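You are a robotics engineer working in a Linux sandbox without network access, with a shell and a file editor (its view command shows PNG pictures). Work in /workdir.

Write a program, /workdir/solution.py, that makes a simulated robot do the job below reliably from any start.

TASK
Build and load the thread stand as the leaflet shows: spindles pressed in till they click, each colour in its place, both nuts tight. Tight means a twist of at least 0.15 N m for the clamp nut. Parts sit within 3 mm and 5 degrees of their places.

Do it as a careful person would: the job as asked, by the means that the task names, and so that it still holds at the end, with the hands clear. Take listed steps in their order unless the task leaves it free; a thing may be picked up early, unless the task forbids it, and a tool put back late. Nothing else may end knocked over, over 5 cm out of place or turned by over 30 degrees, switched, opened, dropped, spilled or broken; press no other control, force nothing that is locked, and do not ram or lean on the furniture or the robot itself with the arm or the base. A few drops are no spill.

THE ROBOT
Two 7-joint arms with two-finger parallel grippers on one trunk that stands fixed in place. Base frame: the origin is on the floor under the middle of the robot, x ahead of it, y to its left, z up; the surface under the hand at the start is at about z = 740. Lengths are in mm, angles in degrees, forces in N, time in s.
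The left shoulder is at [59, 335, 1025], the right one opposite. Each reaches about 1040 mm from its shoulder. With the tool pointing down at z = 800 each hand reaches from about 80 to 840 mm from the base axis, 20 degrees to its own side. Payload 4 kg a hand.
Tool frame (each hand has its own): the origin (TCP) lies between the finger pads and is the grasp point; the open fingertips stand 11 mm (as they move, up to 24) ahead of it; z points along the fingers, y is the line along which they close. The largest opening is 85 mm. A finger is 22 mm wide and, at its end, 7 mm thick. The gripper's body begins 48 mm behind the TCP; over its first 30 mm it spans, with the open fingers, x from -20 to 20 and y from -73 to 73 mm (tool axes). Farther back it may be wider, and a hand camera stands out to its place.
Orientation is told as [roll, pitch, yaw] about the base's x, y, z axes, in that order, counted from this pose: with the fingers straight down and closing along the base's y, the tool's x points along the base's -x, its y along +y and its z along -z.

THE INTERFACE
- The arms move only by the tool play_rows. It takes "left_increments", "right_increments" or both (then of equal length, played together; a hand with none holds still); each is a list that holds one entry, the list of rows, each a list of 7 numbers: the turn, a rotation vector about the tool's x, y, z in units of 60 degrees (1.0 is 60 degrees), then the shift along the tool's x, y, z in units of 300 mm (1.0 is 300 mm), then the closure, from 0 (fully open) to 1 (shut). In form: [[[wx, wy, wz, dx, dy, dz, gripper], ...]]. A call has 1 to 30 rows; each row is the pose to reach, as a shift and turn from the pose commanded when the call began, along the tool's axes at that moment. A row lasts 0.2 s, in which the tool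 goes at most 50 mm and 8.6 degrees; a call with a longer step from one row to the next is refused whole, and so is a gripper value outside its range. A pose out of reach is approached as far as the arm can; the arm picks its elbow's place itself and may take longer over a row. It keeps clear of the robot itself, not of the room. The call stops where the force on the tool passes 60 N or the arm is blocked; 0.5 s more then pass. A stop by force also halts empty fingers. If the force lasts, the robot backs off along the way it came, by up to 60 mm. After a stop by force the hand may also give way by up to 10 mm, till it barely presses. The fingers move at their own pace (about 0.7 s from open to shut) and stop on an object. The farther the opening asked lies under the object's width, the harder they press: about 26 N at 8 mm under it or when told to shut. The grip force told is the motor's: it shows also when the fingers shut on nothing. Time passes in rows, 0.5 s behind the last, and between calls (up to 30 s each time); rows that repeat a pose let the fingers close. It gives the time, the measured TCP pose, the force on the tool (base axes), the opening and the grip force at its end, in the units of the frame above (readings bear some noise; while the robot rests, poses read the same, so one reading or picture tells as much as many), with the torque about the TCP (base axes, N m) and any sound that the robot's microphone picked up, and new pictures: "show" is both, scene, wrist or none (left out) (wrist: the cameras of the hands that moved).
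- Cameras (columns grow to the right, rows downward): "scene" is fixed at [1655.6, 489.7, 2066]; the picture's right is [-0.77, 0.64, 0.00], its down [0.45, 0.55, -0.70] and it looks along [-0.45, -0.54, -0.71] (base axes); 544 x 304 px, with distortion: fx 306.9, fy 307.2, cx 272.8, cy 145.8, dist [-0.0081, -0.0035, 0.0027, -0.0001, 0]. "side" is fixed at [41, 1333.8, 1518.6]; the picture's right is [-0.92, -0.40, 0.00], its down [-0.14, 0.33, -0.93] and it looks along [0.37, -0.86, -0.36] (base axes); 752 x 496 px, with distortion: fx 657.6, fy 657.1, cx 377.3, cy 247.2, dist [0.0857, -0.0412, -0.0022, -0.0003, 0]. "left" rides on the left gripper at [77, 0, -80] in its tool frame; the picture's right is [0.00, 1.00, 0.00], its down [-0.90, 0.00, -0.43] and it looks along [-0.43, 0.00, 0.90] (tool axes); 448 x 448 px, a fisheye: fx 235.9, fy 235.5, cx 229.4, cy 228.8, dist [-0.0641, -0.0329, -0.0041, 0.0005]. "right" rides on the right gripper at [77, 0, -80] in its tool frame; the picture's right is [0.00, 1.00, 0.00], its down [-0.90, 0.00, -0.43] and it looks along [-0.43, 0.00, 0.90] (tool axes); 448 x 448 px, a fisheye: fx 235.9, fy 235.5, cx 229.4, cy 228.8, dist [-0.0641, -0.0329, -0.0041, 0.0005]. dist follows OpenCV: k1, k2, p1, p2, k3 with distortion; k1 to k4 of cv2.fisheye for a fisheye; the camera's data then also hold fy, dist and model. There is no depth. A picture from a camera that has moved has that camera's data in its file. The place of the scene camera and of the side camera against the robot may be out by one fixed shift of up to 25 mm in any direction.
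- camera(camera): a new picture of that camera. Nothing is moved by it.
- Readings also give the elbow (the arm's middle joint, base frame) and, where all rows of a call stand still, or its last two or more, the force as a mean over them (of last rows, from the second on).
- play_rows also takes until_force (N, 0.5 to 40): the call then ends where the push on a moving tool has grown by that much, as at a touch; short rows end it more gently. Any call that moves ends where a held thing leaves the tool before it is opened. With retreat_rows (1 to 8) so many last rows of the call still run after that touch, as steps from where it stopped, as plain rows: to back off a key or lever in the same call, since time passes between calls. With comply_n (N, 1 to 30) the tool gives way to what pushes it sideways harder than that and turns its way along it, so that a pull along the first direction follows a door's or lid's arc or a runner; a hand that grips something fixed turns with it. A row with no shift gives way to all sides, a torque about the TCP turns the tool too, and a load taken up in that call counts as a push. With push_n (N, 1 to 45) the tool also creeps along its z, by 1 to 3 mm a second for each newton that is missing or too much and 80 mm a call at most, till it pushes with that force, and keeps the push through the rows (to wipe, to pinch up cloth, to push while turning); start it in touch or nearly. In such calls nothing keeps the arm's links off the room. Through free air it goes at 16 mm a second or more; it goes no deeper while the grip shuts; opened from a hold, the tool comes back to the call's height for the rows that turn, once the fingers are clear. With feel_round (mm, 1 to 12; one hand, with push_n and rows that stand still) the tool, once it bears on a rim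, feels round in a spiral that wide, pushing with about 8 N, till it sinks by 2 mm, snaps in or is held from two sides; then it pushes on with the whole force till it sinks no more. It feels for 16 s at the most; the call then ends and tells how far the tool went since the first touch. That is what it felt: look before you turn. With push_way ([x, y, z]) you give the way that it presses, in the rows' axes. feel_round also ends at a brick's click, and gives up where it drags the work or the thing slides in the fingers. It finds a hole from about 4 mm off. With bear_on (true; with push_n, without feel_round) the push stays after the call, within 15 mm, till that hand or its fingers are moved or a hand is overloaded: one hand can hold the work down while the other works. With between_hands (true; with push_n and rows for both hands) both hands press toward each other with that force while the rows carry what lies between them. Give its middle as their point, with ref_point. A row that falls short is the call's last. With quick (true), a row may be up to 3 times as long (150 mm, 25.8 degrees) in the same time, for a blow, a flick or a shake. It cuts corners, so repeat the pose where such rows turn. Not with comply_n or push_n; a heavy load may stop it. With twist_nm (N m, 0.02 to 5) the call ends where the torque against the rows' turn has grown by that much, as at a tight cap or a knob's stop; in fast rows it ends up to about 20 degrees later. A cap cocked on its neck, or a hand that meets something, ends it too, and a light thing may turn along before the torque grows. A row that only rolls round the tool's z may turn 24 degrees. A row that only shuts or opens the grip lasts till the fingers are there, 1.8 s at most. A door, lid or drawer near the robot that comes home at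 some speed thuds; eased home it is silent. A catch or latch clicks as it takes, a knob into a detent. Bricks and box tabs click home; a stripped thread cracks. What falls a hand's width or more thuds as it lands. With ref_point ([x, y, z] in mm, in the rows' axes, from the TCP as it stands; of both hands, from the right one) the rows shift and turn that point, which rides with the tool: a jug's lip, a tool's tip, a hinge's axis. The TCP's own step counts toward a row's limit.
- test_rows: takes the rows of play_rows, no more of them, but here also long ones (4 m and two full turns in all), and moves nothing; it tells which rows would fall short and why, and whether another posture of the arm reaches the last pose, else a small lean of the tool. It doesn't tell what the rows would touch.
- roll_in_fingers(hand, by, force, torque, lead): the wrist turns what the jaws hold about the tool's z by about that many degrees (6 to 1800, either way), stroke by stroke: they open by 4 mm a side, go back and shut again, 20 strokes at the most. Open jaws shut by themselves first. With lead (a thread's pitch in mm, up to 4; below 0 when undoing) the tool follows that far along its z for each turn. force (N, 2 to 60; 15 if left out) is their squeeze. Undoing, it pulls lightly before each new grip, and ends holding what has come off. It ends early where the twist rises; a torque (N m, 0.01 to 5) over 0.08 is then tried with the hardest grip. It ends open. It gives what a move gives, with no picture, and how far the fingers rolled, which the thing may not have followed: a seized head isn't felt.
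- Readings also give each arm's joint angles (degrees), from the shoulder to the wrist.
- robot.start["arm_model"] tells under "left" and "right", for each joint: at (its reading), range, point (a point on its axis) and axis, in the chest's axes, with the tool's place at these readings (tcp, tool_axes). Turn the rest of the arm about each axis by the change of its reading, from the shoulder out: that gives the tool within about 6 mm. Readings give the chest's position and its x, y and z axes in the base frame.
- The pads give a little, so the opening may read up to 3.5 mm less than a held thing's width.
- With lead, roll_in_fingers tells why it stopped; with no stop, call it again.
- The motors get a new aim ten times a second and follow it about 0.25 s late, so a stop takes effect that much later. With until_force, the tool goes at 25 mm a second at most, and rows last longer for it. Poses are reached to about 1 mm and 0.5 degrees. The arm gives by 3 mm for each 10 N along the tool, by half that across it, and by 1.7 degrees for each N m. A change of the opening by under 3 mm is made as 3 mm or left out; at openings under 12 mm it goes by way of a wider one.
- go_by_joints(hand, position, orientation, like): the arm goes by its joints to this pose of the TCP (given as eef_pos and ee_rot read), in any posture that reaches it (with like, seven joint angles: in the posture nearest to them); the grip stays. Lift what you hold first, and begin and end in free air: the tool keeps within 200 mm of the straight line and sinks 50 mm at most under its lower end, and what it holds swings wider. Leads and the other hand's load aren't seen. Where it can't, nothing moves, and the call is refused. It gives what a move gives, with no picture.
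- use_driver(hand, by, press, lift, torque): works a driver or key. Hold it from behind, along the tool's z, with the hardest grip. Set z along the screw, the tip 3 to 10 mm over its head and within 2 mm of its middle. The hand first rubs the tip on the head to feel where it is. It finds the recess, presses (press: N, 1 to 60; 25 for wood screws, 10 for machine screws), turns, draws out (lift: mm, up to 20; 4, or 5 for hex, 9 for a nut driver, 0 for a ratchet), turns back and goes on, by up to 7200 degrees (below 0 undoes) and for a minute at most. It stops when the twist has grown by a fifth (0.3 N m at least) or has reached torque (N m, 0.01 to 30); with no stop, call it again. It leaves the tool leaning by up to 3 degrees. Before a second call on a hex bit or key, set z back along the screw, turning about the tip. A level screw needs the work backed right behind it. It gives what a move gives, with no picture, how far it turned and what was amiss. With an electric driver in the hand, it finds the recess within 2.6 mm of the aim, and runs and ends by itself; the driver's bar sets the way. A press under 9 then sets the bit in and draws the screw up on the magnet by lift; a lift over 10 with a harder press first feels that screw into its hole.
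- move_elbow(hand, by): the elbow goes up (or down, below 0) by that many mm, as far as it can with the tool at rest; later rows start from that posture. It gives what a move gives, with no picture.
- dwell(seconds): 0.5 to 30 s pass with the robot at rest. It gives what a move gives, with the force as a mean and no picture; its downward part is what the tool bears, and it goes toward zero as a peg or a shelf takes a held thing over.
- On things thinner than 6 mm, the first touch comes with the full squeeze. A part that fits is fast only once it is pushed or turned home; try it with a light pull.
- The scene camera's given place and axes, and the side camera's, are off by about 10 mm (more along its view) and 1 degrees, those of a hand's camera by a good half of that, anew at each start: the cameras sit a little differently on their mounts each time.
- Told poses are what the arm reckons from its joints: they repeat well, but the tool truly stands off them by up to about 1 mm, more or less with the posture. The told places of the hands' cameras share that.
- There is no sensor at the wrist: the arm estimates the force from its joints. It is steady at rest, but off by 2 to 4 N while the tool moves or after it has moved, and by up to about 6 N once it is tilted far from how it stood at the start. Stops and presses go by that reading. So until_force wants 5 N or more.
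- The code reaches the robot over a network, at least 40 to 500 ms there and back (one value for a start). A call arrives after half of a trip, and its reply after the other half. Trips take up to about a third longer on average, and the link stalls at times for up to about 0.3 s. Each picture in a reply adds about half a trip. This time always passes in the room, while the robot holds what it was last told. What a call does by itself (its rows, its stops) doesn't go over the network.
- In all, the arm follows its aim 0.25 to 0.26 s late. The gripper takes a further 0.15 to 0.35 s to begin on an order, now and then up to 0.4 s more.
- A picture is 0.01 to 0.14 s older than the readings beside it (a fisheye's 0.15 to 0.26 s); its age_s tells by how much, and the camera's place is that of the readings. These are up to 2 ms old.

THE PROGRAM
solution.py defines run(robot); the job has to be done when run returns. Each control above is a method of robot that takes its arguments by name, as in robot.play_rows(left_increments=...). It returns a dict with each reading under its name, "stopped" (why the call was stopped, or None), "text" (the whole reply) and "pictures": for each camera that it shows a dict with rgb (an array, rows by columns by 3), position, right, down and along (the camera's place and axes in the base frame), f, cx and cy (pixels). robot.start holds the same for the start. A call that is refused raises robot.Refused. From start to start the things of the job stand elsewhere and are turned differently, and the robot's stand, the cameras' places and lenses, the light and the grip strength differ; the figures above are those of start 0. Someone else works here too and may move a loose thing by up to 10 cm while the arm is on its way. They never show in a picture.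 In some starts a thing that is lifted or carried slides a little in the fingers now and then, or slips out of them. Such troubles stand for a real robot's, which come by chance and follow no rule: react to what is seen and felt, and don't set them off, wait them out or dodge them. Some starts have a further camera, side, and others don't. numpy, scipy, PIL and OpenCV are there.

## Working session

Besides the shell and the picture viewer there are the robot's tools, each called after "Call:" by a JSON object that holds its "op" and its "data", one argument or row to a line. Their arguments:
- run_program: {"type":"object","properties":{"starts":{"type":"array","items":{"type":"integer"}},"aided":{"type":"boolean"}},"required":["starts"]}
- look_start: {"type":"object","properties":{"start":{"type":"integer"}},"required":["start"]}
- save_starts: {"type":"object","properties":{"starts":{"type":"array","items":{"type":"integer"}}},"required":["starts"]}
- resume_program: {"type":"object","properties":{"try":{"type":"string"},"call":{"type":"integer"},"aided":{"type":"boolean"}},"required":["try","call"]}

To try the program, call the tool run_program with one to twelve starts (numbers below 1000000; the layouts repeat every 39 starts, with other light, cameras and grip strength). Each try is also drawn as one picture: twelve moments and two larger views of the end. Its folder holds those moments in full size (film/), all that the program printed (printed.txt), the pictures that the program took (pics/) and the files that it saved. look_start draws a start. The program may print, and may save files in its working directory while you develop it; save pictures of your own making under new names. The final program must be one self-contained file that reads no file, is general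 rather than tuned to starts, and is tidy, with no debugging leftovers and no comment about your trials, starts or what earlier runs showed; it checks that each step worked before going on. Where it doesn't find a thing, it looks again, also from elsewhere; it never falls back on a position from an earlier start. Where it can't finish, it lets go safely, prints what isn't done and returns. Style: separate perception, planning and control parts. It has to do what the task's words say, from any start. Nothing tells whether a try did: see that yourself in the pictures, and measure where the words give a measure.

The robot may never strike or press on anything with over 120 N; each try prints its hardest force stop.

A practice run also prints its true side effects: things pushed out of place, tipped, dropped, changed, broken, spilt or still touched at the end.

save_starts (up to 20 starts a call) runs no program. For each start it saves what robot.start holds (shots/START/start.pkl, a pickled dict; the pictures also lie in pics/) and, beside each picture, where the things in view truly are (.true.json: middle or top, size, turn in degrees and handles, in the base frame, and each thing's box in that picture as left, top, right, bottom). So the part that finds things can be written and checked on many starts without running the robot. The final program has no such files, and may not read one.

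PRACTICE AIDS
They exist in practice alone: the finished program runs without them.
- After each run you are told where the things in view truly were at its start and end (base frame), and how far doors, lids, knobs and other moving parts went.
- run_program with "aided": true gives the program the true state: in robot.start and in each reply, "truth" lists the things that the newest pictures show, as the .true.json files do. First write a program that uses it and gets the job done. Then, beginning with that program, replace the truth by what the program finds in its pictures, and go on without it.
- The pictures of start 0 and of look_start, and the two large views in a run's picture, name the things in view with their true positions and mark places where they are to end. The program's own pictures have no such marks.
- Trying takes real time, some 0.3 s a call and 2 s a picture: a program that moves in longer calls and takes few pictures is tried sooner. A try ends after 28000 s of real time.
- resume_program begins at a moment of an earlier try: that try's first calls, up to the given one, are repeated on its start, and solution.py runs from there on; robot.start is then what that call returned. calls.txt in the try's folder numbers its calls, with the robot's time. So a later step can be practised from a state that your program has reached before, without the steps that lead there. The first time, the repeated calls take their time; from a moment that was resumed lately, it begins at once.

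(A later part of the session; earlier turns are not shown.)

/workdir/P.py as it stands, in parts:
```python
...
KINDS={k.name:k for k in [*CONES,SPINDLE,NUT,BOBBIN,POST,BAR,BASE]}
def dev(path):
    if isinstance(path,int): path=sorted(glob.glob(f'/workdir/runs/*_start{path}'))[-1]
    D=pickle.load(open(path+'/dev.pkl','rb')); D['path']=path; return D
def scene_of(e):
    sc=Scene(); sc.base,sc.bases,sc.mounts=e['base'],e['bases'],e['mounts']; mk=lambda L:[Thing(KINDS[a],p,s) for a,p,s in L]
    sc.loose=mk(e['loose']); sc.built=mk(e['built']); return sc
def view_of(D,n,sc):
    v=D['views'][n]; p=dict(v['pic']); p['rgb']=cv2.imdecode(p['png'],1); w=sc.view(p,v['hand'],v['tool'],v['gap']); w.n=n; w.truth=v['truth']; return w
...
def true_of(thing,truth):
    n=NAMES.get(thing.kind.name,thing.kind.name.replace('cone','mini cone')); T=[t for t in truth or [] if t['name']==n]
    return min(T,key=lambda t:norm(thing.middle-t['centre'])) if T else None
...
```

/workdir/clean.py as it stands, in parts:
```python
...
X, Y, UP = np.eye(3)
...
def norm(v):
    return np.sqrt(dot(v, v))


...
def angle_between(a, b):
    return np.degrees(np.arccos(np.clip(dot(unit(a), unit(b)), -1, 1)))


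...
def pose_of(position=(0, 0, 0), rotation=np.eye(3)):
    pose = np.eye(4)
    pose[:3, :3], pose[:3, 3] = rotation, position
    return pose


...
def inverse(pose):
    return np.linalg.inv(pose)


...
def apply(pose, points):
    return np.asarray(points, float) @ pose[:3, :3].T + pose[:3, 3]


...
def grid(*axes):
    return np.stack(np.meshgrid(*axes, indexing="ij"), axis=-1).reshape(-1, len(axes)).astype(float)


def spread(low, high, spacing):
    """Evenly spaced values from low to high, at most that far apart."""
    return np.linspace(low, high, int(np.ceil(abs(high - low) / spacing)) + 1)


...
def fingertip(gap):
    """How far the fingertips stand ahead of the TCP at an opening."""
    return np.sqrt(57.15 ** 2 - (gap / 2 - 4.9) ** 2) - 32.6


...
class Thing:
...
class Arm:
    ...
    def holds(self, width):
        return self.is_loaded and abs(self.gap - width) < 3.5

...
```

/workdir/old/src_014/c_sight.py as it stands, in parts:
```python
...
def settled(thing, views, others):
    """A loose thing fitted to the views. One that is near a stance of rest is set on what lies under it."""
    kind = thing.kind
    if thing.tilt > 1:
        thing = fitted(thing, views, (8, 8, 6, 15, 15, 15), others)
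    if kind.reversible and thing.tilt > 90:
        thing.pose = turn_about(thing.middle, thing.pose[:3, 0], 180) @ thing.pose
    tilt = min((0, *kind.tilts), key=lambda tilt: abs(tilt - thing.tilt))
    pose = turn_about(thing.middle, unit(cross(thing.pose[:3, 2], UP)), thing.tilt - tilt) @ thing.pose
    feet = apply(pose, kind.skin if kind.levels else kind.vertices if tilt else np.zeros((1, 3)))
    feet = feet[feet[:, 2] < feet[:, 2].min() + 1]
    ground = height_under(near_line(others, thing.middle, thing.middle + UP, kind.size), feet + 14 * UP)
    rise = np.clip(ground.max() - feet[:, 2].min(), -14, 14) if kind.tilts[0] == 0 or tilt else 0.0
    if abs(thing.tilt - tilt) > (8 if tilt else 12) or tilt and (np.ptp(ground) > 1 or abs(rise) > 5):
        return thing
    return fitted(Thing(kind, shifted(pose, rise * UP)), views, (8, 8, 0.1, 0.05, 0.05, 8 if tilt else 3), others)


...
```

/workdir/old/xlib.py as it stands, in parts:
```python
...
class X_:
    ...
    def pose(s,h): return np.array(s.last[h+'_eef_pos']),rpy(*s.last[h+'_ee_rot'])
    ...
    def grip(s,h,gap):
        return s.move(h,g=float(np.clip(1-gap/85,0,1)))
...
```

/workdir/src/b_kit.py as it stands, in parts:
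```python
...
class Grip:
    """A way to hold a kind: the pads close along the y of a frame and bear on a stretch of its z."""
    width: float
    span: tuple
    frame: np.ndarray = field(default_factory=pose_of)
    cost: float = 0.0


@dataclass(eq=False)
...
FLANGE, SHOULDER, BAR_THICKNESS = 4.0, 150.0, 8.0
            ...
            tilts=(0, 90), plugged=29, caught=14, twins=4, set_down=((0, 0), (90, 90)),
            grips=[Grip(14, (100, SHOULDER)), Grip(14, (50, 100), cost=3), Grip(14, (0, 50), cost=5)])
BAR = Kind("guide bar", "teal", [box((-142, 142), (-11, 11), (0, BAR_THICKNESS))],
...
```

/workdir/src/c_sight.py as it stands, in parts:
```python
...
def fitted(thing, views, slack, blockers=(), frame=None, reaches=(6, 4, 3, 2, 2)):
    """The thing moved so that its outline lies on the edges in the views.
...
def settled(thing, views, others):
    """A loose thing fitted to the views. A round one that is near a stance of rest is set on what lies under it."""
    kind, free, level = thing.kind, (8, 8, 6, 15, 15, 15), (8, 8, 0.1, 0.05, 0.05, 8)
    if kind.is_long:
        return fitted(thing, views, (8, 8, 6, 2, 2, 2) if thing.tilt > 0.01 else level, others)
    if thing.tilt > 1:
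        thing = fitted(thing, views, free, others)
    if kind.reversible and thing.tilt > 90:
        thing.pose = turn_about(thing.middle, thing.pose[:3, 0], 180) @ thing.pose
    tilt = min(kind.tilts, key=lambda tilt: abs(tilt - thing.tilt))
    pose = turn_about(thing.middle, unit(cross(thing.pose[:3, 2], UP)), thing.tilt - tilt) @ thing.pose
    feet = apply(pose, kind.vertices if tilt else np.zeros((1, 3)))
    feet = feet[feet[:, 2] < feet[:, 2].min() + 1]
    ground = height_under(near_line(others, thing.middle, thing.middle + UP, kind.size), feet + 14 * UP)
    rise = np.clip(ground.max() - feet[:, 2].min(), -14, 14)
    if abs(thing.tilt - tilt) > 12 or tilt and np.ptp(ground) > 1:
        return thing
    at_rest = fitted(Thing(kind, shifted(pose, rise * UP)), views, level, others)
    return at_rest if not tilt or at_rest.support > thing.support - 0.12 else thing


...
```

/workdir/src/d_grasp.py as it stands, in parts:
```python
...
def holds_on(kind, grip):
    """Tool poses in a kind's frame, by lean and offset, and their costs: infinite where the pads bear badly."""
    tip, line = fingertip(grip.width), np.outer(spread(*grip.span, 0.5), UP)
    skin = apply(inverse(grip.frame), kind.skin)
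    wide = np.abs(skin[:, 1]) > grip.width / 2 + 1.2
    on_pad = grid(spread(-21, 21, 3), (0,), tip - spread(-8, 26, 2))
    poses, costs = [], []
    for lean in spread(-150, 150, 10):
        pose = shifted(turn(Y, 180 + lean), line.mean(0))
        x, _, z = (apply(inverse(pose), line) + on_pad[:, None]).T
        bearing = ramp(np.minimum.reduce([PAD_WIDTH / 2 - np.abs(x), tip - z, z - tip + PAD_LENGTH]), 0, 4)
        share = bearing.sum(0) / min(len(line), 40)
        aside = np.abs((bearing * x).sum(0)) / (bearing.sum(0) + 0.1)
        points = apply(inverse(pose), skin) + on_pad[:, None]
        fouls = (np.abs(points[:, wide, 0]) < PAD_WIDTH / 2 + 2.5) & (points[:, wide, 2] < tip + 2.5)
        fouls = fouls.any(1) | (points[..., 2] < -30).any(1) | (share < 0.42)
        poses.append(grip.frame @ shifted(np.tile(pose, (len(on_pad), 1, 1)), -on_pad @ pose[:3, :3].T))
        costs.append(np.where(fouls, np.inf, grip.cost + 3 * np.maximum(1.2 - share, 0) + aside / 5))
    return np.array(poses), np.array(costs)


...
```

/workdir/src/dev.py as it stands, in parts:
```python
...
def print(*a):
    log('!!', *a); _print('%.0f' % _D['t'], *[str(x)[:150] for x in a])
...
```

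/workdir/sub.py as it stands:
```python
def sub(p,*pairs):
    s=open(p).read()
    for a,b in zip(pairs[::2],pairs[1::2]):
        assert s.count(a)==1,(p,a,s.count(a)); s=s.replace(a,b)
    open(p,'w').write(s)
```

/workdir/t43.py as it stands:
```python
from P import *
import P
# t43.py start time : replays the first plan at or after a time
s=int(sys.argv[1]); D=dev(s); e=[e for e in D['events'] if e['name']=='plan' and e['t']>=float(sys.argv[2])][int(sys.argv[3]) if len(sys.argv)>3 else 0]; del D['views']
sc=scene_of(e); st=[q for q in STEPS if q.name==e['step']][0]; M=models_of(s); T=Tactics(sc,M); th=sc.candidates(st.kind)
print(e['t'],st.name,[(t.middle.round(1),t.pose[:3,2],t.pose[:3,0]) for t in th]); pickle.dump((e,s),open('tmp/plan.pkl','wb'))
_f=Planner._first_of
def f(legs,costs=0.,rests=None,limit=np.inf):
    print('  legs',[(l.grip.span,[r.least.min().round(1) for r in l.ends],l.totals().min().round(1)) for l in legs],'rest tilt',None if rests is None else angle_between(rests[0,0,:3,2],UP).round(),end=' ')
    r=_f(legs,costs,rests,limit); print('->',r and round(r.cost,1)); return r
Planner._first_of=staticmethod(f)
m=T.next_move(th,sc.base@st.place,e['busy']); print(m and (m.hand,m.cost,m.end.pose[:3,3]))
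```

```bash
cd /workdir && cat > e2.py <<'EOF'
from sub import sub
sub('src/b_kit.py', '''    """A way to hold a kind: the pads close along the y of a frame and bear on a stretch of its z."""
    width: float
    span: tuple
    frame: np.ndarray = field(default_factory=pose_of)
    cost: float = 0.0
''', '''    """A way to hold a kind: the pads close along the y of a frame and bear on a stretch of its z."""
    width: float
    span: tuple
    frame: np.ndarray = field(default_factory=pose_of)
    cost: float = 0.0
    flat: float = 0.0               # how far to either side of that stretch they may bear as well
''', '''grips=[Grip(14, (100, SHOULDER)), Grip(14, (50, 100), cost=3), Grip(14, (0, 50), cost=5)])''',
'''grips=[Grip(14, (low, low + 50), cost=cost, flat=5) for low, cost in ((100, 0), (50, 3), (0, 5))])''')
sub('src/d_grasp.py', '''    tip, line = fingertip(grip.width), np.outer(spread(*grip.span, 0.5), UP)
''', '''    tip, along = fingertip(grip.width), spread(*grip.span, 0.5)
    lines = grid(spread(-grip.flat, grip.flat, 5), (0,), along)
''', "line.mean(0))", "lines.mean(0))", "apply(inverse(pose), line) +", "apply(inverse(pose), lines) +",
"share = bearing.sum(0) / min(len(line), 40)", "share = bearing.reshape(-1, len(along), len(on_pad)).sum(1).max(0) / min(len(along), 40)")
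sub('src/c_sight.py', '''    """A loose thing fitted to the views. A round one that is near a stance of rest is set on what lies under it."""
    kind, free, level = thing.kind, (8, 8, 6, 15, 15, 15), (8, 8, 0.1, 0.05, 0.05, 8)
    if kind.is_long:
        return fitted(thing, views, (8, 8, 6, 2, 2, 2) if thing.tilt > 0.01 else level, others)
    if thing.tilt > 1:
        thing = fitted(thing, views, free, others)
''', '''    """A loose thing fitted to the views. One that is near a stance of rest is set on what lies under it."""
    kind, level = thing.kind, (8, 8, 0.1, 0.05, 0.05, 8)
    if kind.is_long and thing.tilt < 0.01:
        return fitted(thing, views, level, others)
    if kind.is_long or thing.tilt > 1:
        thing = fitted(thing, views, (8, 8, 6) + (2 if kind.is_long else 15,) * 3, others)
''', '''    feet = apply(pose, kind.vertices if tilt else np.zeros((1, 3)))
''', '''    is_lying = tilt or kind.is_long
    feet = apply(pose, kind.vertices if is_lying else np.zeros((1, 3)))
''', "> 12 or tilt and np.ptp", "> 12 or is_lying and np.ptp", "return at_rest if not tilt or at_rest", "return at_rest if not is_lying or at_rest")
EOF
python3 e2.py; export OMP_NUM_THREADS=1; timeout 300 python3 t43.py 48 945;  timeout 300 python3 t43.py 62 1340; timeout 300 python3 t43.py 48 780; cat t42.py
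```

```text
948.3 the right post [(array([503.3, 360.7, 757.8]), array([ 0.39,  0.92, -0.  ]), array([-0., -0., -1.]))]
  legs [((100, 150), [np.float64(0.4), np.float64(0.4)], np.float64(4.7))] rest tilt None -> 4.7
('left', np.float64(4.671353445255758), array([555.54, -92.93, 756.09]))
1348.2 the right post [(array([ 450. , -377.8,  759.1]), array([-0.24,  0.97, -0.01]), array([-0.01, -0.01, -1.  ]))]
  legs [((100, 150), [np.float64(0.4), np.float64(0.4)], np.float64(4.1))] rest tilt None -> 4.1
('right', np.float64(4.069870337579819), array([ 656.03, -243.05,  756.1 ]))
788.6 the left post [(array([ 620.6, -194.9,  836.6]), array([0., 0., 1.]), array([ 1.,  0., -0.])), (array([ 620.6, -274.9,  836.6]), array([0., 0., 1.]), array([ 1.,  0., -0.]))]
  legs [((100, 150), [np.float64(0.2), np.float64(0.2)], np.float64(1.3))] rest tilt None -> 1.3
  legs [((100, 150), [np.float64(0.2), np.float64(0.2)], np.float64(1.3))] rest tilt None -> 1.3
('left', np.float64(1.2526435115841914), array([555.48, 163.07, 756.09]))
import re,glob,sys,numpy as np,collections
R=collections.defaultdict(list)
for f in sorted(sum((glob.glob(f'runs/{r}_start*/log.txt') for r in sys.argv[1:]),[])):
    kind=None
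    for l in open(f):
        m=re.search(r'PLAN .*?(?:: |OFF )(.*) (left|right) (direct|detour)',l)
        if m: kind=m[1].split()[-1]
        m=re.search(r'hold view (\d+) (\w+) (\S+) (\S+) true-seen (\S+) tilt (\d+)/(\d+)',l)
        if m:
            c,e=np.array(eval(m[3])),np.array(eval(m[5])); R[kind].append((c+e,e,m[2],f[5:-8].replace('_start',':')+':'+m[1],m[4],m[6],m[7]))
for k,L in R.items():
    ok=[x for x in L if np.linalg.norm(x[0])<2.6 and x[2]!='NONE']
    print(k,len(L),'none',sum(x[2]=='NONE' for x in L),'before',np.sqrt(np.mean([x[0]**2 for x in ok],0)).round(2),'after',np.sqrt(np.mean([x[1]**2 for x in ok],0)).round(2))
    for x in L:
        if np.linalg.norm(x[0])>=2.6 or np.linalg.norm(x[1])>2.6: print('   ',x[3],x[2],'before',x[0].round(1),'after',x[1],'turn',x[4],'tilt true/seen',x[5],x[6])
```

```bash
cd /workdir && cat > t45.py <<'EOF'
from P import *
import collections
R=collections.defaultdict(list)
for path in sorted(sum((glob.glob(f'/workdir/runs/{r}_start*') for r in sys.argv[1:]),[])):
    try: D=dev(path)
    except Exception: continue
    for e in D['events']:
        if e['name']!='hold' or e['views'][0]>=len(D['views']): continue
        sc=scene_of(e); v=view_of(D,e['views'][0],sc); kind=KINDS[e['kind']]
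        ex=Thing(kind,v.tool@inverse(e['hold'])); fr=v.tool@pose_of(12*UP)
        a=fitted(ex,[v],(.4,.4,.4,.3,.3,.3),frame=fr,reaches=(3,2,2)); b=fitted(ex,[v],(2,.6,2,.5,2.5,.5),frame=fr)
        t=true_of(ex,v.truth)
        if t is None: continue
        c=np.array(t['centre'])
        R[kind.name.split()[-1]].append((path[14:].replace('_start',':')+':%d'%v.n,a.support,b.support,c-ex.middle,c-b.middle,norm(b.pose[:3,3]-ex.pose[:3,3]),angle_between(b.pose[:3,2],ex.pose[:3,2]),t['tilt'],ex.tilt,b.tilt))
    del D
pickle.dump(dict(R),open('tmp/holds.pkl','wb'))
for k,L in R.items():
    print(k,len(L),'tight support pct',np.percentile([x[1] for x in L],[0,5,25,50]).round(2),'gain pct',np.percentile([x[2]-x[1] for x in L],[50,75,90,95,100]).round(2),'shift pct',np.percentile([x[5] for x in L],[50,75,90,95,100]).round(1))
    for x in L:
        if x[2]-x[1]>.08 or norm(x[3])>2.2 or x[1]<.5: print('   ',x[0],'%.2f %.2f'%x[1:3],'before',x[3].round(1),'after',x[4].round(1),'shift %.1f turn %.1f'%x[5:7],'tilt true/exp/seen %s %.0f %.0f'%x[7:])
EOF
export OMP_NUM_THREADS=1; timeout 550 python3 t45.py 015 016 | cut -c1-170
```

```text
spindle 185 tight support pct [0.   0.08 0.33 0.58] gain pct [0.06 0.24 0.4  0.49 0.78] shift pct [0.8 1.1 1.3 1.6 2.5]
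    015:2:31 0.35 0.44 before [ 0.  -0.3 -1.1] after [ 0.1 -1.1 -0.7] shift 0.8 turn 0.5 tilt true/exp/seen 1 0 1
    015:2:34 0.35 0.36 before [ 0.2  0.1 -0.6] after [ 0.6  0.  -0.4] shift 0.5 turn 0.1 tilt true/exp/seen 0 0 0
    015:2:43 0.68 0.99 before [ 0.3  0.1 -0.6] after [ 0.7 -0.8 -1.6] shift 1.4 turn 0.1 tilt true/exp/seen 39 39 39
    015:2:46 0.08 0.40 before [ 0.7 -0.6 -0.5] after [ 1.6 -1.3 -0.7] shift 1.0 turn 0.3 tilt true/exp/seen 1 0 0
    015:20:89 0.16 0.78 before [ 0.9 -1.   0.7] after [-0.3 -0.5  1.1] shift 1.6 turn 0.8 tilt true/exp/seen 0 0 1
    015:20:92 0.09 0.24 before [-0.5 -0.2 -1. ] after [-1.  -0.1 -1.5] shift 0.7 turn 0.3 tilt true/exp/seen 1 0 0
    015:20:95 0.11 0.69 before [ 0.5 -0.3 -1. ] after [-0.6  0.  -1.6] shift 1.1 turn 0.2 tilt true/exp/seen 0 0 0
    015:20:98 0.44 0.59 before [ 0.3 -0.4  0.3] after [-0.1 -0.2  0.2] shift 0.5 turn 0.2 tilt true/exp/seen 39 39 39
    015:20:101 0.67 0.80 before [ 0.   0.4 -1. ] after [ 0.4 -0.1 -1.5] shift 0.8 turn 0.0 tilt true/exp/seen 1 0 0
    015:20:104 0.27 0.34 before [ 0.7 -0.6  0.6] after [ 0.7 -0.9  0.2] shift 0.5 turn 0.0 tilt true/exp/seen 38 39 39
    015:20:107 0.56 0.84 before [-0.   0.5 -0.6] after [-0.6  0.4  0.1] shift 1.0 turn 0.7 tilt true/exp/seen 1 0 1
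    015:20:110 0.37 0.40 before [-0.2 -0.4 -0.1] after [-0.2 -0.5 -0.4] shift 0.3 turn 0.0 tilt true/exp/seen 39 39 39
    015:20:113 0.54 0.73 before [-0.2 -0.2 -0.5] after [-0.7 -0.1  0.2] shift 0.9 turn 0.6 tilt true/exp/seen 1 0 1
    015:21:40 0.00 0.24 before [-0.5 -0.6 -0.8] after [ 0.   0.4 -0.8] shift 1.4 turn 0.7 tilt true/exp/seen 0 0 1
    015:21:43 0.46 0.60 before [-1.   0.2 -0.4] after [-0.9  0.3  0.1] shift 0.6 turn 0.3 tilt true/exp/seen 39 39 39
    015:21:46 0.22 0.24 before [ 0.1 -0.8 -1. ] after [-0.2 -0.8 -0.7] shift 0.4 turn 0.2 tilt true/exp/seen 1 0 0
    015:21:52 0.55 0.94 before [-0.5  0.9 -1.3] after [-1.2  0.6 -0.9] shift 1.0 turn 0.8 tilt true/exp/seen 1 0 1
    015:21:55 0.55 0.95 before [ 0.   0.8 -0.6] after [-0.8  0.5  0. ] shift 1.2 turn 0.6 tilt true/exp/seen 105 106 105
    015:21:58 0.46 0.71 before [-0.1  0.3 -0.9] after [-0.7  0.7 -1.3] shift 0.9 turn 0.1 tilt true/exp/seen 1 0 0
    015:21:61 0.43 0.43 before [ 0.1 -0.3 -0.9] after [ 0.  -0.1 -0.6] shift 0.4 turn 0.3 tilt true/exp/seen 39 39 39
    015:21:67 0.42 0.75 before [ 0.  -0.1 -0.3] after [-0.6  0.5 -0.2] shift 0.9 turn 0.3 tilt true/exp/seen 106 106 106
    015:23:34 0.09 0.16 before [0.1 0.2 1.1] after [0.2 0.2 0.9] shift 0.4 turn 0.6 tilt true/exp/seen 1 0 1
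    015:23:37 0.65 0.87 before [0.4 0.5 0.2] after [ 1.   0.6 -0.2] shift 0.7 turn 0.1 tilt true/exp/seen 39 39 39
    015:23:40 0.56 0.88 before [-0.5 -0.  -0.9] after [ 0.3  0.3 -0.4] shift 1.0 turn 0.2 tilt true/exp/seen 0 0 0
    015:23:49 0.79 0.89 before [-0.   0.4  0.4] after [0.1 1.2 0.3] shift 1.2 turn 0.9 tilt true/exp/seen 1 0 1
    015:23:52 0.78 0.99 before [0.3 0.3 1.6] after [ 0.7 -0.   1.2] shift 0.7 turn 0.4 tilt true/exp/seen 39 39 39
    015:23:70 0.31 0.85 before [-0.9  1.2 -0.6] after [-0.1  0.6 -0. ] shift 1.1 turn 0.2 tilt true/exp/seen 106 106 106
    015:3:45 0.22 0.47 before [-0.6  0.3  0.4] after [-1.3  0.7  0.1] shift 0.9 turn 0.1 tilt true/exp/seen 1 0 0
    015:3:51 0.24 0.24 before [ 0.6  1.1 -1.6] after [ 0.6  1.  -1.5] shift 0.2 turn 0.1 tilt true/exp/seen 0 0 0
    015:3:54 0.44 0.48 before [0.1 0.6 0.9] after [-0.   0.7  0.9] shift 0.2 turn 0.2 tilt true/exp/seen 39 39 39
    015:3:57 0.41 0.61 before [ 0.6 -0.2 -0.4] after [ 0.1  0.5 -1.1] shift 1.3 turn 0.7 tilt true/exp/seen 0 0 1
    015:3:60 0.38 0.44 before [ 0.3 -0.3  0.6] after [ 0.1 -0.5  0.8] shift 0.4 turn 0.3 tilt true/exp/seen 38 39 39
    015:3:63 0.36 0.52 before [-0.2  0.5 -0.3] after [-0.2  0.7 -0.3] shift 0.6 turn 1.2 tilt true/exp/seen 0 0 1
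    015:3:69 0.39 0.82 before [ 0.4 -0.5  0.3] after [-0.1  0.3 -1. ] shift 1.8 turn 0.7 tilt true/exp/seen 0 0 1
    015:3:72 0.57 0.90 before [-0.1  0.   0.2] after [-0.4  0.5 -0.5] shift 0.9 turn 0.1 tilt true/exp/seen 106 106 106
    015:31:43 0.20 0.24 before [-0.3 -0.3  0.3] after [-0.2  0.2  0.1] shift 0.6 turn 0.3 tilt true/exp/seen 0 0 0
    015:31:46 0.65 0.81 before [-0.5  0.7  0.2] after [-1.1  0.9 -0.4] shift 0.9 turn 0.1 tilt true/exp/seen 0 0 0
    015:31:52 0.26 0.28 before [-0.5 -0.2 -0.1] after [-0.5  0.1 -0.3] shift 0.4 turn 0.2 tilt true/exp/seen 1 0 0
    015:31:55 0.30 0.53 before [-0.5  1.6 -0.7] after [-0.5  1.1  0. ] shift 0.9 turn 0.1 tilt true/exp/seen 38 39 39
    015:5:36 0.44 0.53 before [-0.1 -0.5 -0.8] after [-0.1 -0.2 -1. ] shift 0.3 turn 0.4 tilt true/exp/seen 1 0 0
    015:5:45 0.70 0.97 before [ 0.6 -0.1  0.4] after [ 0.1  0.6 -0.2] shift 1.2 turn 0.7 tilt true/exp/seen 39 39 38
    015:5:51 0.58 0.87 before [-0.8 -1.3 -0.2] after [-1.  -1.2 -1.2] shift 0.9 turn 0.1 tilt true/exp/seen 106 106 106
    015:5:57 0.35 0.35 before [-0.5 -0.  -0.8] after [-0.5 -0.  -0.8] shift 0.0 turn 0.0 tilt true/exp/seen 106 106 106
    016:43:37 0.07 0.25 before [ 0.5 -0.3  1.3] after [-0.4 -0.3  0.9] shift 1.2 turn 0.6 tilt true/exp/seen 0 0 1
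    016:43:40 0.35 0.71 before [-0.  -0.1  0.9] after [-0.7  0.7  0.9] shift 1.1 turn 0.2 tilt true/exp/seen 39 39 39
    016:43:43 0.33 0.84 before [ 1.4 -0.7 -0.6] after [ 0.3 -0.2 -2. ] shift 1.9 turn 0.3 tilt true/exp/seen 1 0 0
    016:43:46 0.45 0.71 before [-0.1  1.4 -2.3] after [-0.7  2.1 -1.3] shift 1.3 turn 0.2 tilt true/exp/seen 34 39 38
    016:43:49 0.25 1.00 before [ 1.4 -0.8 -0.3] after [ 0.1 -0.  -2.2] shift 2.5 turn 0.3 tilt true/exp/seen 0 0 0
    016:43:55 0.36 0.89 before [ 0.9 -0.1 -0.2] after [ 0.   0.3 -1.5] shift 1.7 turn 0.2 tilt true/exp/seen 0 0 1
    016:43:58 0.28 0.66 before [ 0.3  1.  -0.6] after [-0.   1.9 -1.6] shift 1.1 turn 1.2 tilt true/exp/seen 107 106 105
    016:43:61 0.17 0.20 before [ 0.4 -0.1 -1.8] after [ 0.8 -0.2 -1.5] shift 0.6 turn 0.2 tilt true/exp/seen 0 0 0
    016:43:70 0.27 0.54 before [ 0.9 -1.1  0.3] after [ 1.3 -0.2  0.3] shift 1.1 turn 0.7 tilt true/exp/seen 38 39 40
    016:43:73 0.02 0.28 before [ 0.7 -0.5 -0.2] after [-0.2 -0.1 -0.3] shift 1.2 turn 0.6 tilt true/exp/seen 0 0 1
    016:45:43 0.37 0.38 before [ 0.4  0.3 -2.7] after [ 0.3  0.4 -2.7] shift 0.2 turn 0.2 tilt true/exp/seen 1 0 0
    016:45:57 0.23 0.27 before [-0.2  3.  -2.3] after [-0.2  2.9 -2.4] shift 0.4 turn 1.0 tilt true/exp/seen 4 0 1
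    016:45:60 0.09 0.18 before [-0.4  0.4 -4.4] after [ 0.5 -0.2 -3.5] shift 1.2 turn 0.3 tilt true/exp/seen 1 0 0
    016:45:69 0.69 1.00 before [-0.4  0.8 -0.7] after [-0.   1.4 -1.7] shift 1.3 turn 0.1 tilt true/exp/seen 106 106 106
    016:45:72 0.64 0.65 before [-0.2  2.6 -0.9] after [-0.1  2.4 -0.5] shift 0.5 turn 0.2 tilt true/exp/seen 1 0 0
    016:48:40 0.05 0.08 before [ 0.4  0.9 -0.9] after [ 0.8  0.8 -0.8] shift 0.6 turn 0.4 tilt true/exp/seen 2 0 1
    016:48:43 0.63 0.78 before [1.4 0.6 0.4] after [ 0.8  0.2 -0. ] shift 1.0 turn 0.5 tilt true/exp/seen 0 0 0
    016:48:46 0.49 0.67 before [ 0.2 -1.1 -0.4] after [-0.1 -1.  -0.6] shift 0.4 turn 0.3 tilt true/exp/seen 39 39 39
    016:48:49 0.13 0.56 before [1.  2.  1.2] after [0.2 1.3 1.4] shift 1.3 turn 0.6 tilt true/exp/seen 1 0 1
    016:48:52 0.33 0.44 before [ 0.3 -0.3 -1.5] after [ 0.5 -0.9 -1.2] shift 0.7 turn 0.0 tilt true/exp/seen 39 39 39
    016:48:55 0.63 0.89 before [-0.5  0.3 -0.4] after [-1.3  0.2 -1.4] shift 1.3 turn 0.1 tilt true/exp/seen 1 0 0
    016:52:43 0.23 0.21 before [-0.8  0.7 -0.1] after [-0.5  1.1  0.1] shift 0.6 turn 0.2 tilt true/exp/seen 1 0 0
    016:52:51 0.15 0.51 before [0.8 0.8 0.1] after [-0.1  1.  -0.5] shift 1.0 turn 0.5 tilt true/exp/seen 0 0 1
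    016:52:57 0.71 0.93 before [-0.   0.4 -0.5] after [-0.6  0.1 -1.4] shift 1.1 turn 0.7 tilt true/exp/seen 38 39 38
    016:52:78 0.58 0.84 before [ 0.7 -0.  -1.3] after [ 0.3  0.5 -1.1] shift 0.8 turn 0.6 tilt true/exp/seen 39 39 40
    016:56:37 0.28 0.28 before [ 0.9 -0.3  0.1] after [ 0.9 -0.3 -0. ] shift 0.2 turn 0.4 tilt true/exp/seen 1 0 0
    016:56:40 0.12 0.12 before [ 0.7 -1.  -1.1] after [ 0.6 -0.9 -1.2] shift 0.2 turn 0.1 tilt true/exp/seen 1 0 0
    016:56:43 0.75 0.97 before [-0.4  0.8 -0.4] after [-0.9 -0.1 -0.8] shift 1.1 turn 0.2 tilt true/exp/seen 39 39 39
    016:56:58 0.36 0.36 before [ 0.  -0.2 -0.8] after [-0.  -0.2 -0.8] shift 0.1 turn 0.0 tilt true/exp/seen 0 0 0
    016:56:61 0.78 0.94 before [ 0.1 -0.1 -0.6] after [-0.6 -0.3 -0.8] shift 0.8 turn 0.1 tilt true/exp/seen 106 106 106
    016:58:34 0.73 0.86 before [ 0.9 -0.2 -1.3] after [ 0.2 -0.4 -1.3] shift 0.8 turn 0.5 tilt true/exp/seen 0 0 0
    016:58:37 0.63 0.75 before [ 0.2 -0.1 -0.7] after [ 0.5 -0.6 -0.5] shift 0.6 turn 0.1 tilt true/exp/seen 39 39 39
    016:58:40 0.24 0.32 before [-0.2 -0.3 -1. ] after [-0.1 -0.9 -1.2] shift 0.8 turn 0.4 tilt true/exp/seen 1 0 0
    016:58:52 0.02 0.80 before [ 0.1 -1.7 -5.3] after [ 0.2 -0.3 -4.9] shift 1.6 turn 0.5 tilt true/exp/seen 2 0 0
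    016:58:55 0.76 0.87 before [ 0.2  0.5 -1.4] after [-0.2  0.1 -1. ] shift 0.8 turn 0.6 tilt true/exp/seen 39 39 38
    016:58:58 0.17 0.76 before [-0.3 -0.1 -0.8] after [-0.5 -1.2 -1.6] shift 1.3 turn 0.1 tilt true/exp/seen 0 0 0
    016:58:61 0.72 0.98 before [-0.   0.4 -0.1] after [-0.6 -0.3 -0.5] shift 1.0 turn 0.1 tilt true/exp/seen 39 39 39
    016:58:72 0.08 0.40 before [-0.4  1.1 -0.8] after [-0.2 -0.1 -0.9] shift 1.5 turn 0.7 tilt true/exp/seen 1 0 1
    016:59:92 0.33 0.57 before [ 0.3 -0.1  0.9] after [-0.4 -0.2  0.3] shift 0.9 turn 0.2 tilt true/exp/seen 1 0 0
    016:59:95 0.06 0.16 before [ 0.7  0.6 -1. ] after [ 2.   0.2 -0.5] shift 1.7 turn 1.0 tilt true/exp/seen 1 0 1
    016:59:98 0.25 0.30 before [-0.   1.  -0.3] after [-0.4  1.1 -0.4] shift 0.4 turn 0.2 tilt true/exp/seen 0 0 0
    016:59:101 0.49 0.86 before [-0.   1.1 -0.3] after [-0.1  0.3 -0.5] shift 0.8 turn 0.1 tilt true/exp/seen 39 39 39
    016:59:107 0.64 0.88 before [ 0.6  0.1 -0.3] after [ 0.  -0.6 -0.4] shift 1.2 turn 0.9 tilt true/exp/seen 38 39 38
    016:59:113 0.39 0.89 before [0.6 0.  0.3] after [ 0.  -0.4 -0.6] shift 1.2 turn 0.2 tilt true/exp/seen 39 39 39
    016:62:40 0.26 0.24 before [-0.1  0.2 -0.7] after [-0.   0.1 -0.8] shift 0.2 turn 0.4 tilt true/exp/seen 0 0 0
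    016:62:41 0.03 0.20 before [-0.4 -0.4  1.6] after [-0.6  0.9  1.1] shift 1.7 turn 0.9 tilt true/exp/seen 45 39 40
    016:62:44 0.52 0.77 before [-0.2  0.4 -1.1] after [-0.6 -0.1 -1.6] shift 0.9 turn 0.6 tilt true/exp/seen 1 0 1
    016:62:47 0.39 0.56 before [-0.5  0.5  0.4] after [-0.6 -0.1  0.4] shift 0.6 turn 0.1 tilt true/exp/seen 39 39 39
    016:62:53 0.53 0.99 before [-0.2  0.2 -0.1] after [-0.9 -0.5 -0.6] shift 1.0 turn 0.4 tilt true/exp/seen 38 39 39
    016:62:56 0.28 0.28 before [ 0.5 -0.2 -0.7] after [ 0.5 -0.3 -0.7] shift 0.1 turn 0.0 tilt true/exp/seen 1 0 0
    016:62:62 0.78 0.91 before [-0.  -0.5 -1.2] after [-0.5 -0.2 -0.2] shift 1.2 turn 0.3 tilt true/exp/seen 0 0 0
    016:62:65 0.67 0.89 before [-0.1 -0.5 -0.4] after [-0.5 -0.5 -0.5] shift 0.5 turn 0.3 tilt true/exp/seen 39 39 39
    016:62:149 0.47 0.65 before [ 0.5  0.2 -0.8] after [ 0.2 -0.1 -0.7] shift 0.6 turn 0.5 tilt true/exp/seen 38 39 39
    016:68:57 0.05 0.48 before [ 0.8 -0.1 -0.2] after [ 1.2 -1.3 -0.4] shift 1.4 turn 0.2 tilt true/exp/seen 38 39 39
    016:68:66 0.83 0.78 before [ 2.  -0.7  0.9] after [ 1.5 -0.8  0.5] shift 0.8 turn 0.4 tilt true/exp/seen 1 0 0
    016:68:69 0.19 0.64 before [ 0.2 -0.3 -0.6] after [ 0.8 -1.2 -0.9] shift 1.3 turn 0.9 tilt true/exp/seen 38 39 38
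    016:68:75 0.86 1.00 before [-0.  -0.4 -0.5] after [ 0.3 -1.1 -0.3] shift 0.8 turn 0.1 tilt true/exp/seen 39 39 39
    016:68:78 0.16 0.60 before [-0.5  0.2 -0. ] after [ 0.2 -0.6 -0.1] shift 1.7 turn 1.8 tilt true/exp/seen 0 0 2
    016:73:57 0.26 0.25 before [ 0.5  0.4 -0.5] after [ 0.7  0.4 -0.4] shift 0.2 turn 0.3 tilt true/exp/seen 1 0 0
    016:73:60 0.10 0.80 before [-0.2  0.2  0.6] after [-0.2  0.8 -1.2] shift 2.0 turn 0.1 tilt true/exp/seen 0 0 0
    016:73:71 0.05 0.52 before [ 1.5 -0.8  0.4] after [ 0.8 -0.   0.6] shift 1.3 turn 0.5 tilt true/exp/seen 0 0 1
    016:73:74 0.57 1.00 before [-0.1 -0.6 -0.9] after [-0.1  1.1 -0.4] shift 1.8 turn 0.2 tilt true/exp/seen 39 39 39
    016:73:77 0.74 0.88 before [ 2.4 -2.  -1.3] after [ 2.  -0.9 -1.7] shift 1.4 turn 1.0 tilt true/exp/seen 2 0 1
    016:73:80 0.50 0.88 before [ 0.5 -1.  -1.2] after [ 0.7 -0.5 -0.1] shift 1.2 turn 0.5 tilt true/exp/seen 40 39 39
    016:73:83 0.48 0.68 before [ 0.3 -0.5  0.7] after [ 0.1 -0.   1. ] shift 0.6 turn 0.0 tilt true/exp/seen 1 0 0
    016:73:92 0.36 0.56 before [-0.3 -0.9  1.4] after [-0.5 -1.1  0.4] shift 1.1 turn 0.4 tilt true/exp/seen 0 0 0
    016:75:25 0.28 0.28 before [ 0.6 -0.   0.4] after [ 0.8 -0.1  0.6] shift 0.3 turn 0.1 tilt true/exp/seen 1 0 0
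    016:75:46 0.40 0.38 before [-0.6 -0.4 -0.6] after [-0.2 -0.2 -0.4] shift 0.4 turn 0.1 tilt true/exp/seen 0 0 0
bobbin 19 tight support pct [0.28 0.45 0.63 0.7 ] gain pct [0.04 0.17 0.25 0.31 0.64] shift pct [0.8 1.  1.1 1.3 2. ]
    015:20:116 0.59 0.76 before [0.3 0.5 0.2] after [ 0.1 -0.3 -0.4] shift 1.1 turn 0.6 tilt true/exp/seen 1 0 1
    015:5:63 0.28 0.92 before [-0.2  0.2  2.4] after [-0.3  1.5  0.8] shift 2.0 turn 0.4 tilt true/exp/seen 6 0 1
    016:43:76 0.65 0.89 before [0.2 1.2 2. ] after [0.1 0.4 1.4] shift 1.1 turn 0.6 tilt true/exp/seen 0 0 1
    016:56:70 0.58 0.76 before [ 0.4  0.1 -0.6] after [ 0.4 -1.1 -1. ] shift 1.3 turn 0.6 tilt true/exp/seen 1 0 1
    016:59:119 0.47 0.74 before [0.2 0.9 0.4] after [-0.1  0.2 -0.3] shift 1.1 turn 0.3 tilt true/exp/seen 0 0 0
    016:62:155 0.66 0.82 before [ 0.3  0.8 -0.1] after [ 0.1  0.2 -0.8] shift 0.9 turn 0.6 tilt true/exp/seen 0 0 1
cone 109 tight support pct [0.36 0.56 0.78 0.87] gain pct [0.03 0.1  0.22 0.33 0.55] shift pct [0.8 1.1 1.4 2.1 5. ]
    015:2:70 0.56 0.98 before [-0.7  0.5 -0.2] after [-0.6 -0.7 -0.9] shift 1.6 turn 0.3 tilt true/exp/seen 0 0 0
    015:23:85 0.80 0.94 before [ 0.5 -0.4 -0.3] after [ 1.1  0.3 -0.5] shift 1.1 turn 0.3 tilt true/exp/seen 0 0 0
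    015:23:99 0.85 0.85 before [1.7 0.5 1.6] after [1.9 0.3 1.5] shift 0.3 turn 0.2 tilt true/exp/seen 0 0 0
    015:31:79 0.75 0.87 before [0.5 1.  0.5] after [-0.1  0.4  0.6] shift 1.3 turn 0.6 tilt true/exp/seen 0 0 1
    015:31:88 0.80 0.92 before [0.2 0.7 0.5] after [-1.3 -1.4  1. ] shift 4.8 turn 3.8 tilt true/exp/seen 0 0 4
    015:5:75 0.74 0.95 before [-0.5 -0.6 -0.5] after [ 0.2  0.3 -0.8] shift 1.5 turn 0.7 tilt true/exp/seen 0 0 1
    016:43:79 0.38 0.86 before [ 0.2  0.6 -1.2] after [0.9 1.1 0.6] shift 1.9 turn 0.3 tilt true/exp/seen 0 0 0
    016:43:82 0.57 0.63 before [ 0.8  0.8 -6.7] after [ 0.7  1.  -5.9] shift 1.0 turn 0.7 tilt true/exp/seen 0 0 1
    016:43:88 0.58 0.91 before [-0.   0.3 -0.7] after [0.7 0.9 0.4] shift 1.4 turn 0.1 tilt true/exp/seen 0 0 0
    016:43:94 0.66 0.92 before [-0.5 -0.4 -0.7] after [0.1 0.3 0.3] shift 1.3 turn 0.1 tilt true/exp/seen 0 0 0
    016:45:87 0.66 0.83 before [-0.3  0.5 -0.6] after [-0.2  0.5  0.7] shift 1.4 turn 0.4 tilt true/exp/seen 0 0 0
    016:45:94 0.77 0.95 before [-0.4  1.  -1.1] after [ 0.2  0.4 -0.5] shift 1.4 turn 0.8 tilt true/exp/seen 93 94 93
    016:52:87 0.61 0.93 before [ 0.7  0.5 -0.7] after [0.1 0.9 0.4] shift 1.4 turn 0.3 tilt true/exp/seen 1 0 0
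    016:52:90 0.56 0.83 before [ 0.8 -0.5  0.1] after [0.6 0.8 0.6] shift 1.4 turn 0.3 tilt true/exp/seen 0 0 0
    016:52:93 0.68 0.87 before [ 0.8 -1.2 -0.7] after [ 0.7 -0.1 -0.1] shift 1.4 turn 0.4 tilt true/exp/seen 0 0 0
    016:52:99 0.60 0.91 before [ 0.6 -0.1 -0. ] after [0.  0.9 0.5] shift 1.2 turn 0.6 tilt true/exp/seen 1 0 1
    016:56:79 0.86 0.97 before [ 0.1 -0.2 -1. ] after [ 1.2 -1.2 -0.9] shift 2.8 turn 2.2 tilt true/exp/seen 0 0 2
    016:56:88 0.78 0.88 before [ 0.3 -0.7 -1. ] after [-0.4 -0.3 -1.2] shift 1.2 turn 0.7 tilt true/exp/seen 0 0 1
    016:58:78 0.43 0.98 before [0.6 0.4 0.1] after [ 0.2 -1.1 -1.2] shift 2.3 turn 0.5 tilt true/exp/seen 0 0 0
    016:58:81 0.72 0.95 before [-0.2  0.  -1.4] after [-0.2 -1.  -1.5] shift 1.4 turn 0.5 tilt true/exp/seen 1 0 1
    016:59:122 0.54 0.90 before [0.2 0.3 0.1] after [-0.8  0.9 -0.1] shift 1.2 turn 0.2 tilt true/exp/seen 0 0 0
    016:59:125 0.65 0.86 before [ 0.3  0.4 -0.3] after [-0.6  0.2  0.3] shift 1.1 turn 0.1 tilt true/exp/seen 0 0 0
    016:59:128 0.67 0.79 before [0.1 0.8 0.4] after [-0.5  0.9  0.1] shift 0.7 turn 0.0 tilt true/exp/seen 0 0 0
    016:59:131 0.56 0.75 before [ 1.8  0.2 -0.3] after [0.8 1.1 0.5] shift 1.7 turn 0.4 tilt true/exp/seen 1 0 0
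    016:59:134 0.71 0.89 before [-0.1  0.6 -0.2] after [-0.8  1.2 -0.1] shift 1.0 turn 0.0 tilt true/exp/seen 0 0 0
    016:59:137 0.84 0.94 before [-0.5  0.4 -0.2] after [-0.9  1.1 -0.2] shift 0.8 turn 0.1 tilt true/exp/seen 0 0 0
    016:62:158 0.78 0.89 before [-0.8  0.2 -0.2] after [-0.4 -0.8 -0.5] shift 1.1 turn 0.1 tilt true/exp/seen 0 0 0
    016:62:164 0.74 0.95 before [ 0.1 -0.1  0.4] after [-0.6  0.3 -0.2] shift 1.0 turn 0.1 tilt true/exp/seen 0 0 0
    016:62:173 0.80 0.98 before [ 0.4 -0.2 -0.3] after [-0.4  0.5  0.1] shift 1.0 turn 0.2 tilt true/exp/seen 0 0 0
    016:73:121 0.74 0.86 before [-0.6  0.8 -0.4] after [ 0.1  0.5 -0.4] shift 1.1 turn 0.7 tilt true/exp/seen 0 0 1
    016:73:124 0.36 0.84 before [-0.5  0.1 -1.3] after [ 0.3 -0.1  0.5] shift 1.9 turn 0.6 tilt true/exp/seen 1 0 1
    016:73:130 0.87 0.95 before [-0.7  0.3 -0.3] after [ 0.   0.4 -0.2] shift 1.0 turn 0.5 tilt true/exp/seen 0 0 1
post 52 tight support pct [0.16 0.57 0.77 0.84] gain pct [0.02 0.05 0.1  0.16 0.21] shift pct [1.2 1.8 4.9 5.9 6.4]
    016:43:67 0.79 0.87 before [ 0.6  0.2 -0.6] after [ 0.3  1.3 -0.7] shift 1.8 turn 0.5 tilt true/exp/seen 0 0 0
    016:43:97 0.71 0.92 before [-0.4  0.2  0.2] after [-0.8  0.7  0.2] shift 1.2 turn 0.4 tilt true/exp/seen 0 0 0
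    016:48:96 0.50 0.60 before [  1.4  -7.5 -38.9] after [  0.4  -5.2 -38.8] shift 5.8 turn 2.2 tilt true/exp/seen 12 0 2
    016:48:97 0.65 0.83 before [ -2.6  -3.9 -38.9] after [ -1.9  -2.2 -39.2] shift 5.0 turn 2.1 tilt true/exp/seen 10 0 2
    016:48:107 0.84 0.99 before [1.5 0.5 1.9] after [-1.2  0.9  1.8] shift 6.4 turn 2.5 tilt true/exp/seen 2 0 3
    016:52:75 0.68 0.79 before [-0.1  0.4 -0.8] after [ 0.8  1.2 -0.9] shift 1.6 turn 0.3 tilt true/exp/seen 0 0 0
    016:62:788 0.16 0.20 before [-0.3 -0.4 -0.4] after [-0.3 -1.5 -0.2] shift 2.0 turn 0.6 tilt true/exp/seen 0 0 1
    016:68:81 0.66 0.66 before [  0.7  -0.7 -33.9] after [  1.   -1.2 -33.9] shift 1.4 turn 0.6 tilt true/exp/seen 1 0 0
    016:68:117 0.95 0.97 before [ 1.   0.  -2.2] after [ 0.6 -0.2 -1.7] shift 0.6 turn 0.1 tilt true/exp/seen 0 0 0
    016:68:120 0.32 0.33 before [-11.8  10.3 -37.9] after [-10.2   8.5 -38.1] shift 6.1 turn 2.4 tilt true/exp/seen 8 0 2
    016:68:129 0.77 0.95 before [ 0.7 -1.7  1.1] after [ 1.1 -1.3  1.1] shift 1.4 turn 0.6 tilt true/exp/seen 0 0 1
    016:73:136 0.65 0.76 before [ 0.5 -0.6  0. ] after [ 0.6  0.1 -0.2] shift 1.5 turn 0.6 tilt true/exp/seen 0 0 1
bar 16 tight support pct [0.57 0.65 0.9  0.97] gain pct [0.   0.09 0.25 0.33 0.37] shift pct [0.6 1.  1.6 2.3 3.1]
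    016:43:111 0.67 0.99 before [ 0.8 -1.2  0.3] after [-0.5 -1.   0.2] shift 1.3 turn 0.1 tilt true/exp/seen 0 0 0
    016:52:111 0.57 0.94 before [ 1.1  1.6 -4.9] after [ 1.7  1.9 -1.9] shift 3.1 turn 2.7 tilt true/exp/seen 4 0 3
    016:62:791 0.80 0.98 before [-0.3  0.6 -0.2] after [-1.3  0.3  0.1] shift 1.0 turn 0.1 tilt true/exp/seen 0 0 0
    016:68:132 0.85 0.99 before [ 0.3  1.4 -4.3] after [ 0.7  1.  -2.4] shift 2.0 turn 2.1 tilt true/exp/seen 4 0 2
```

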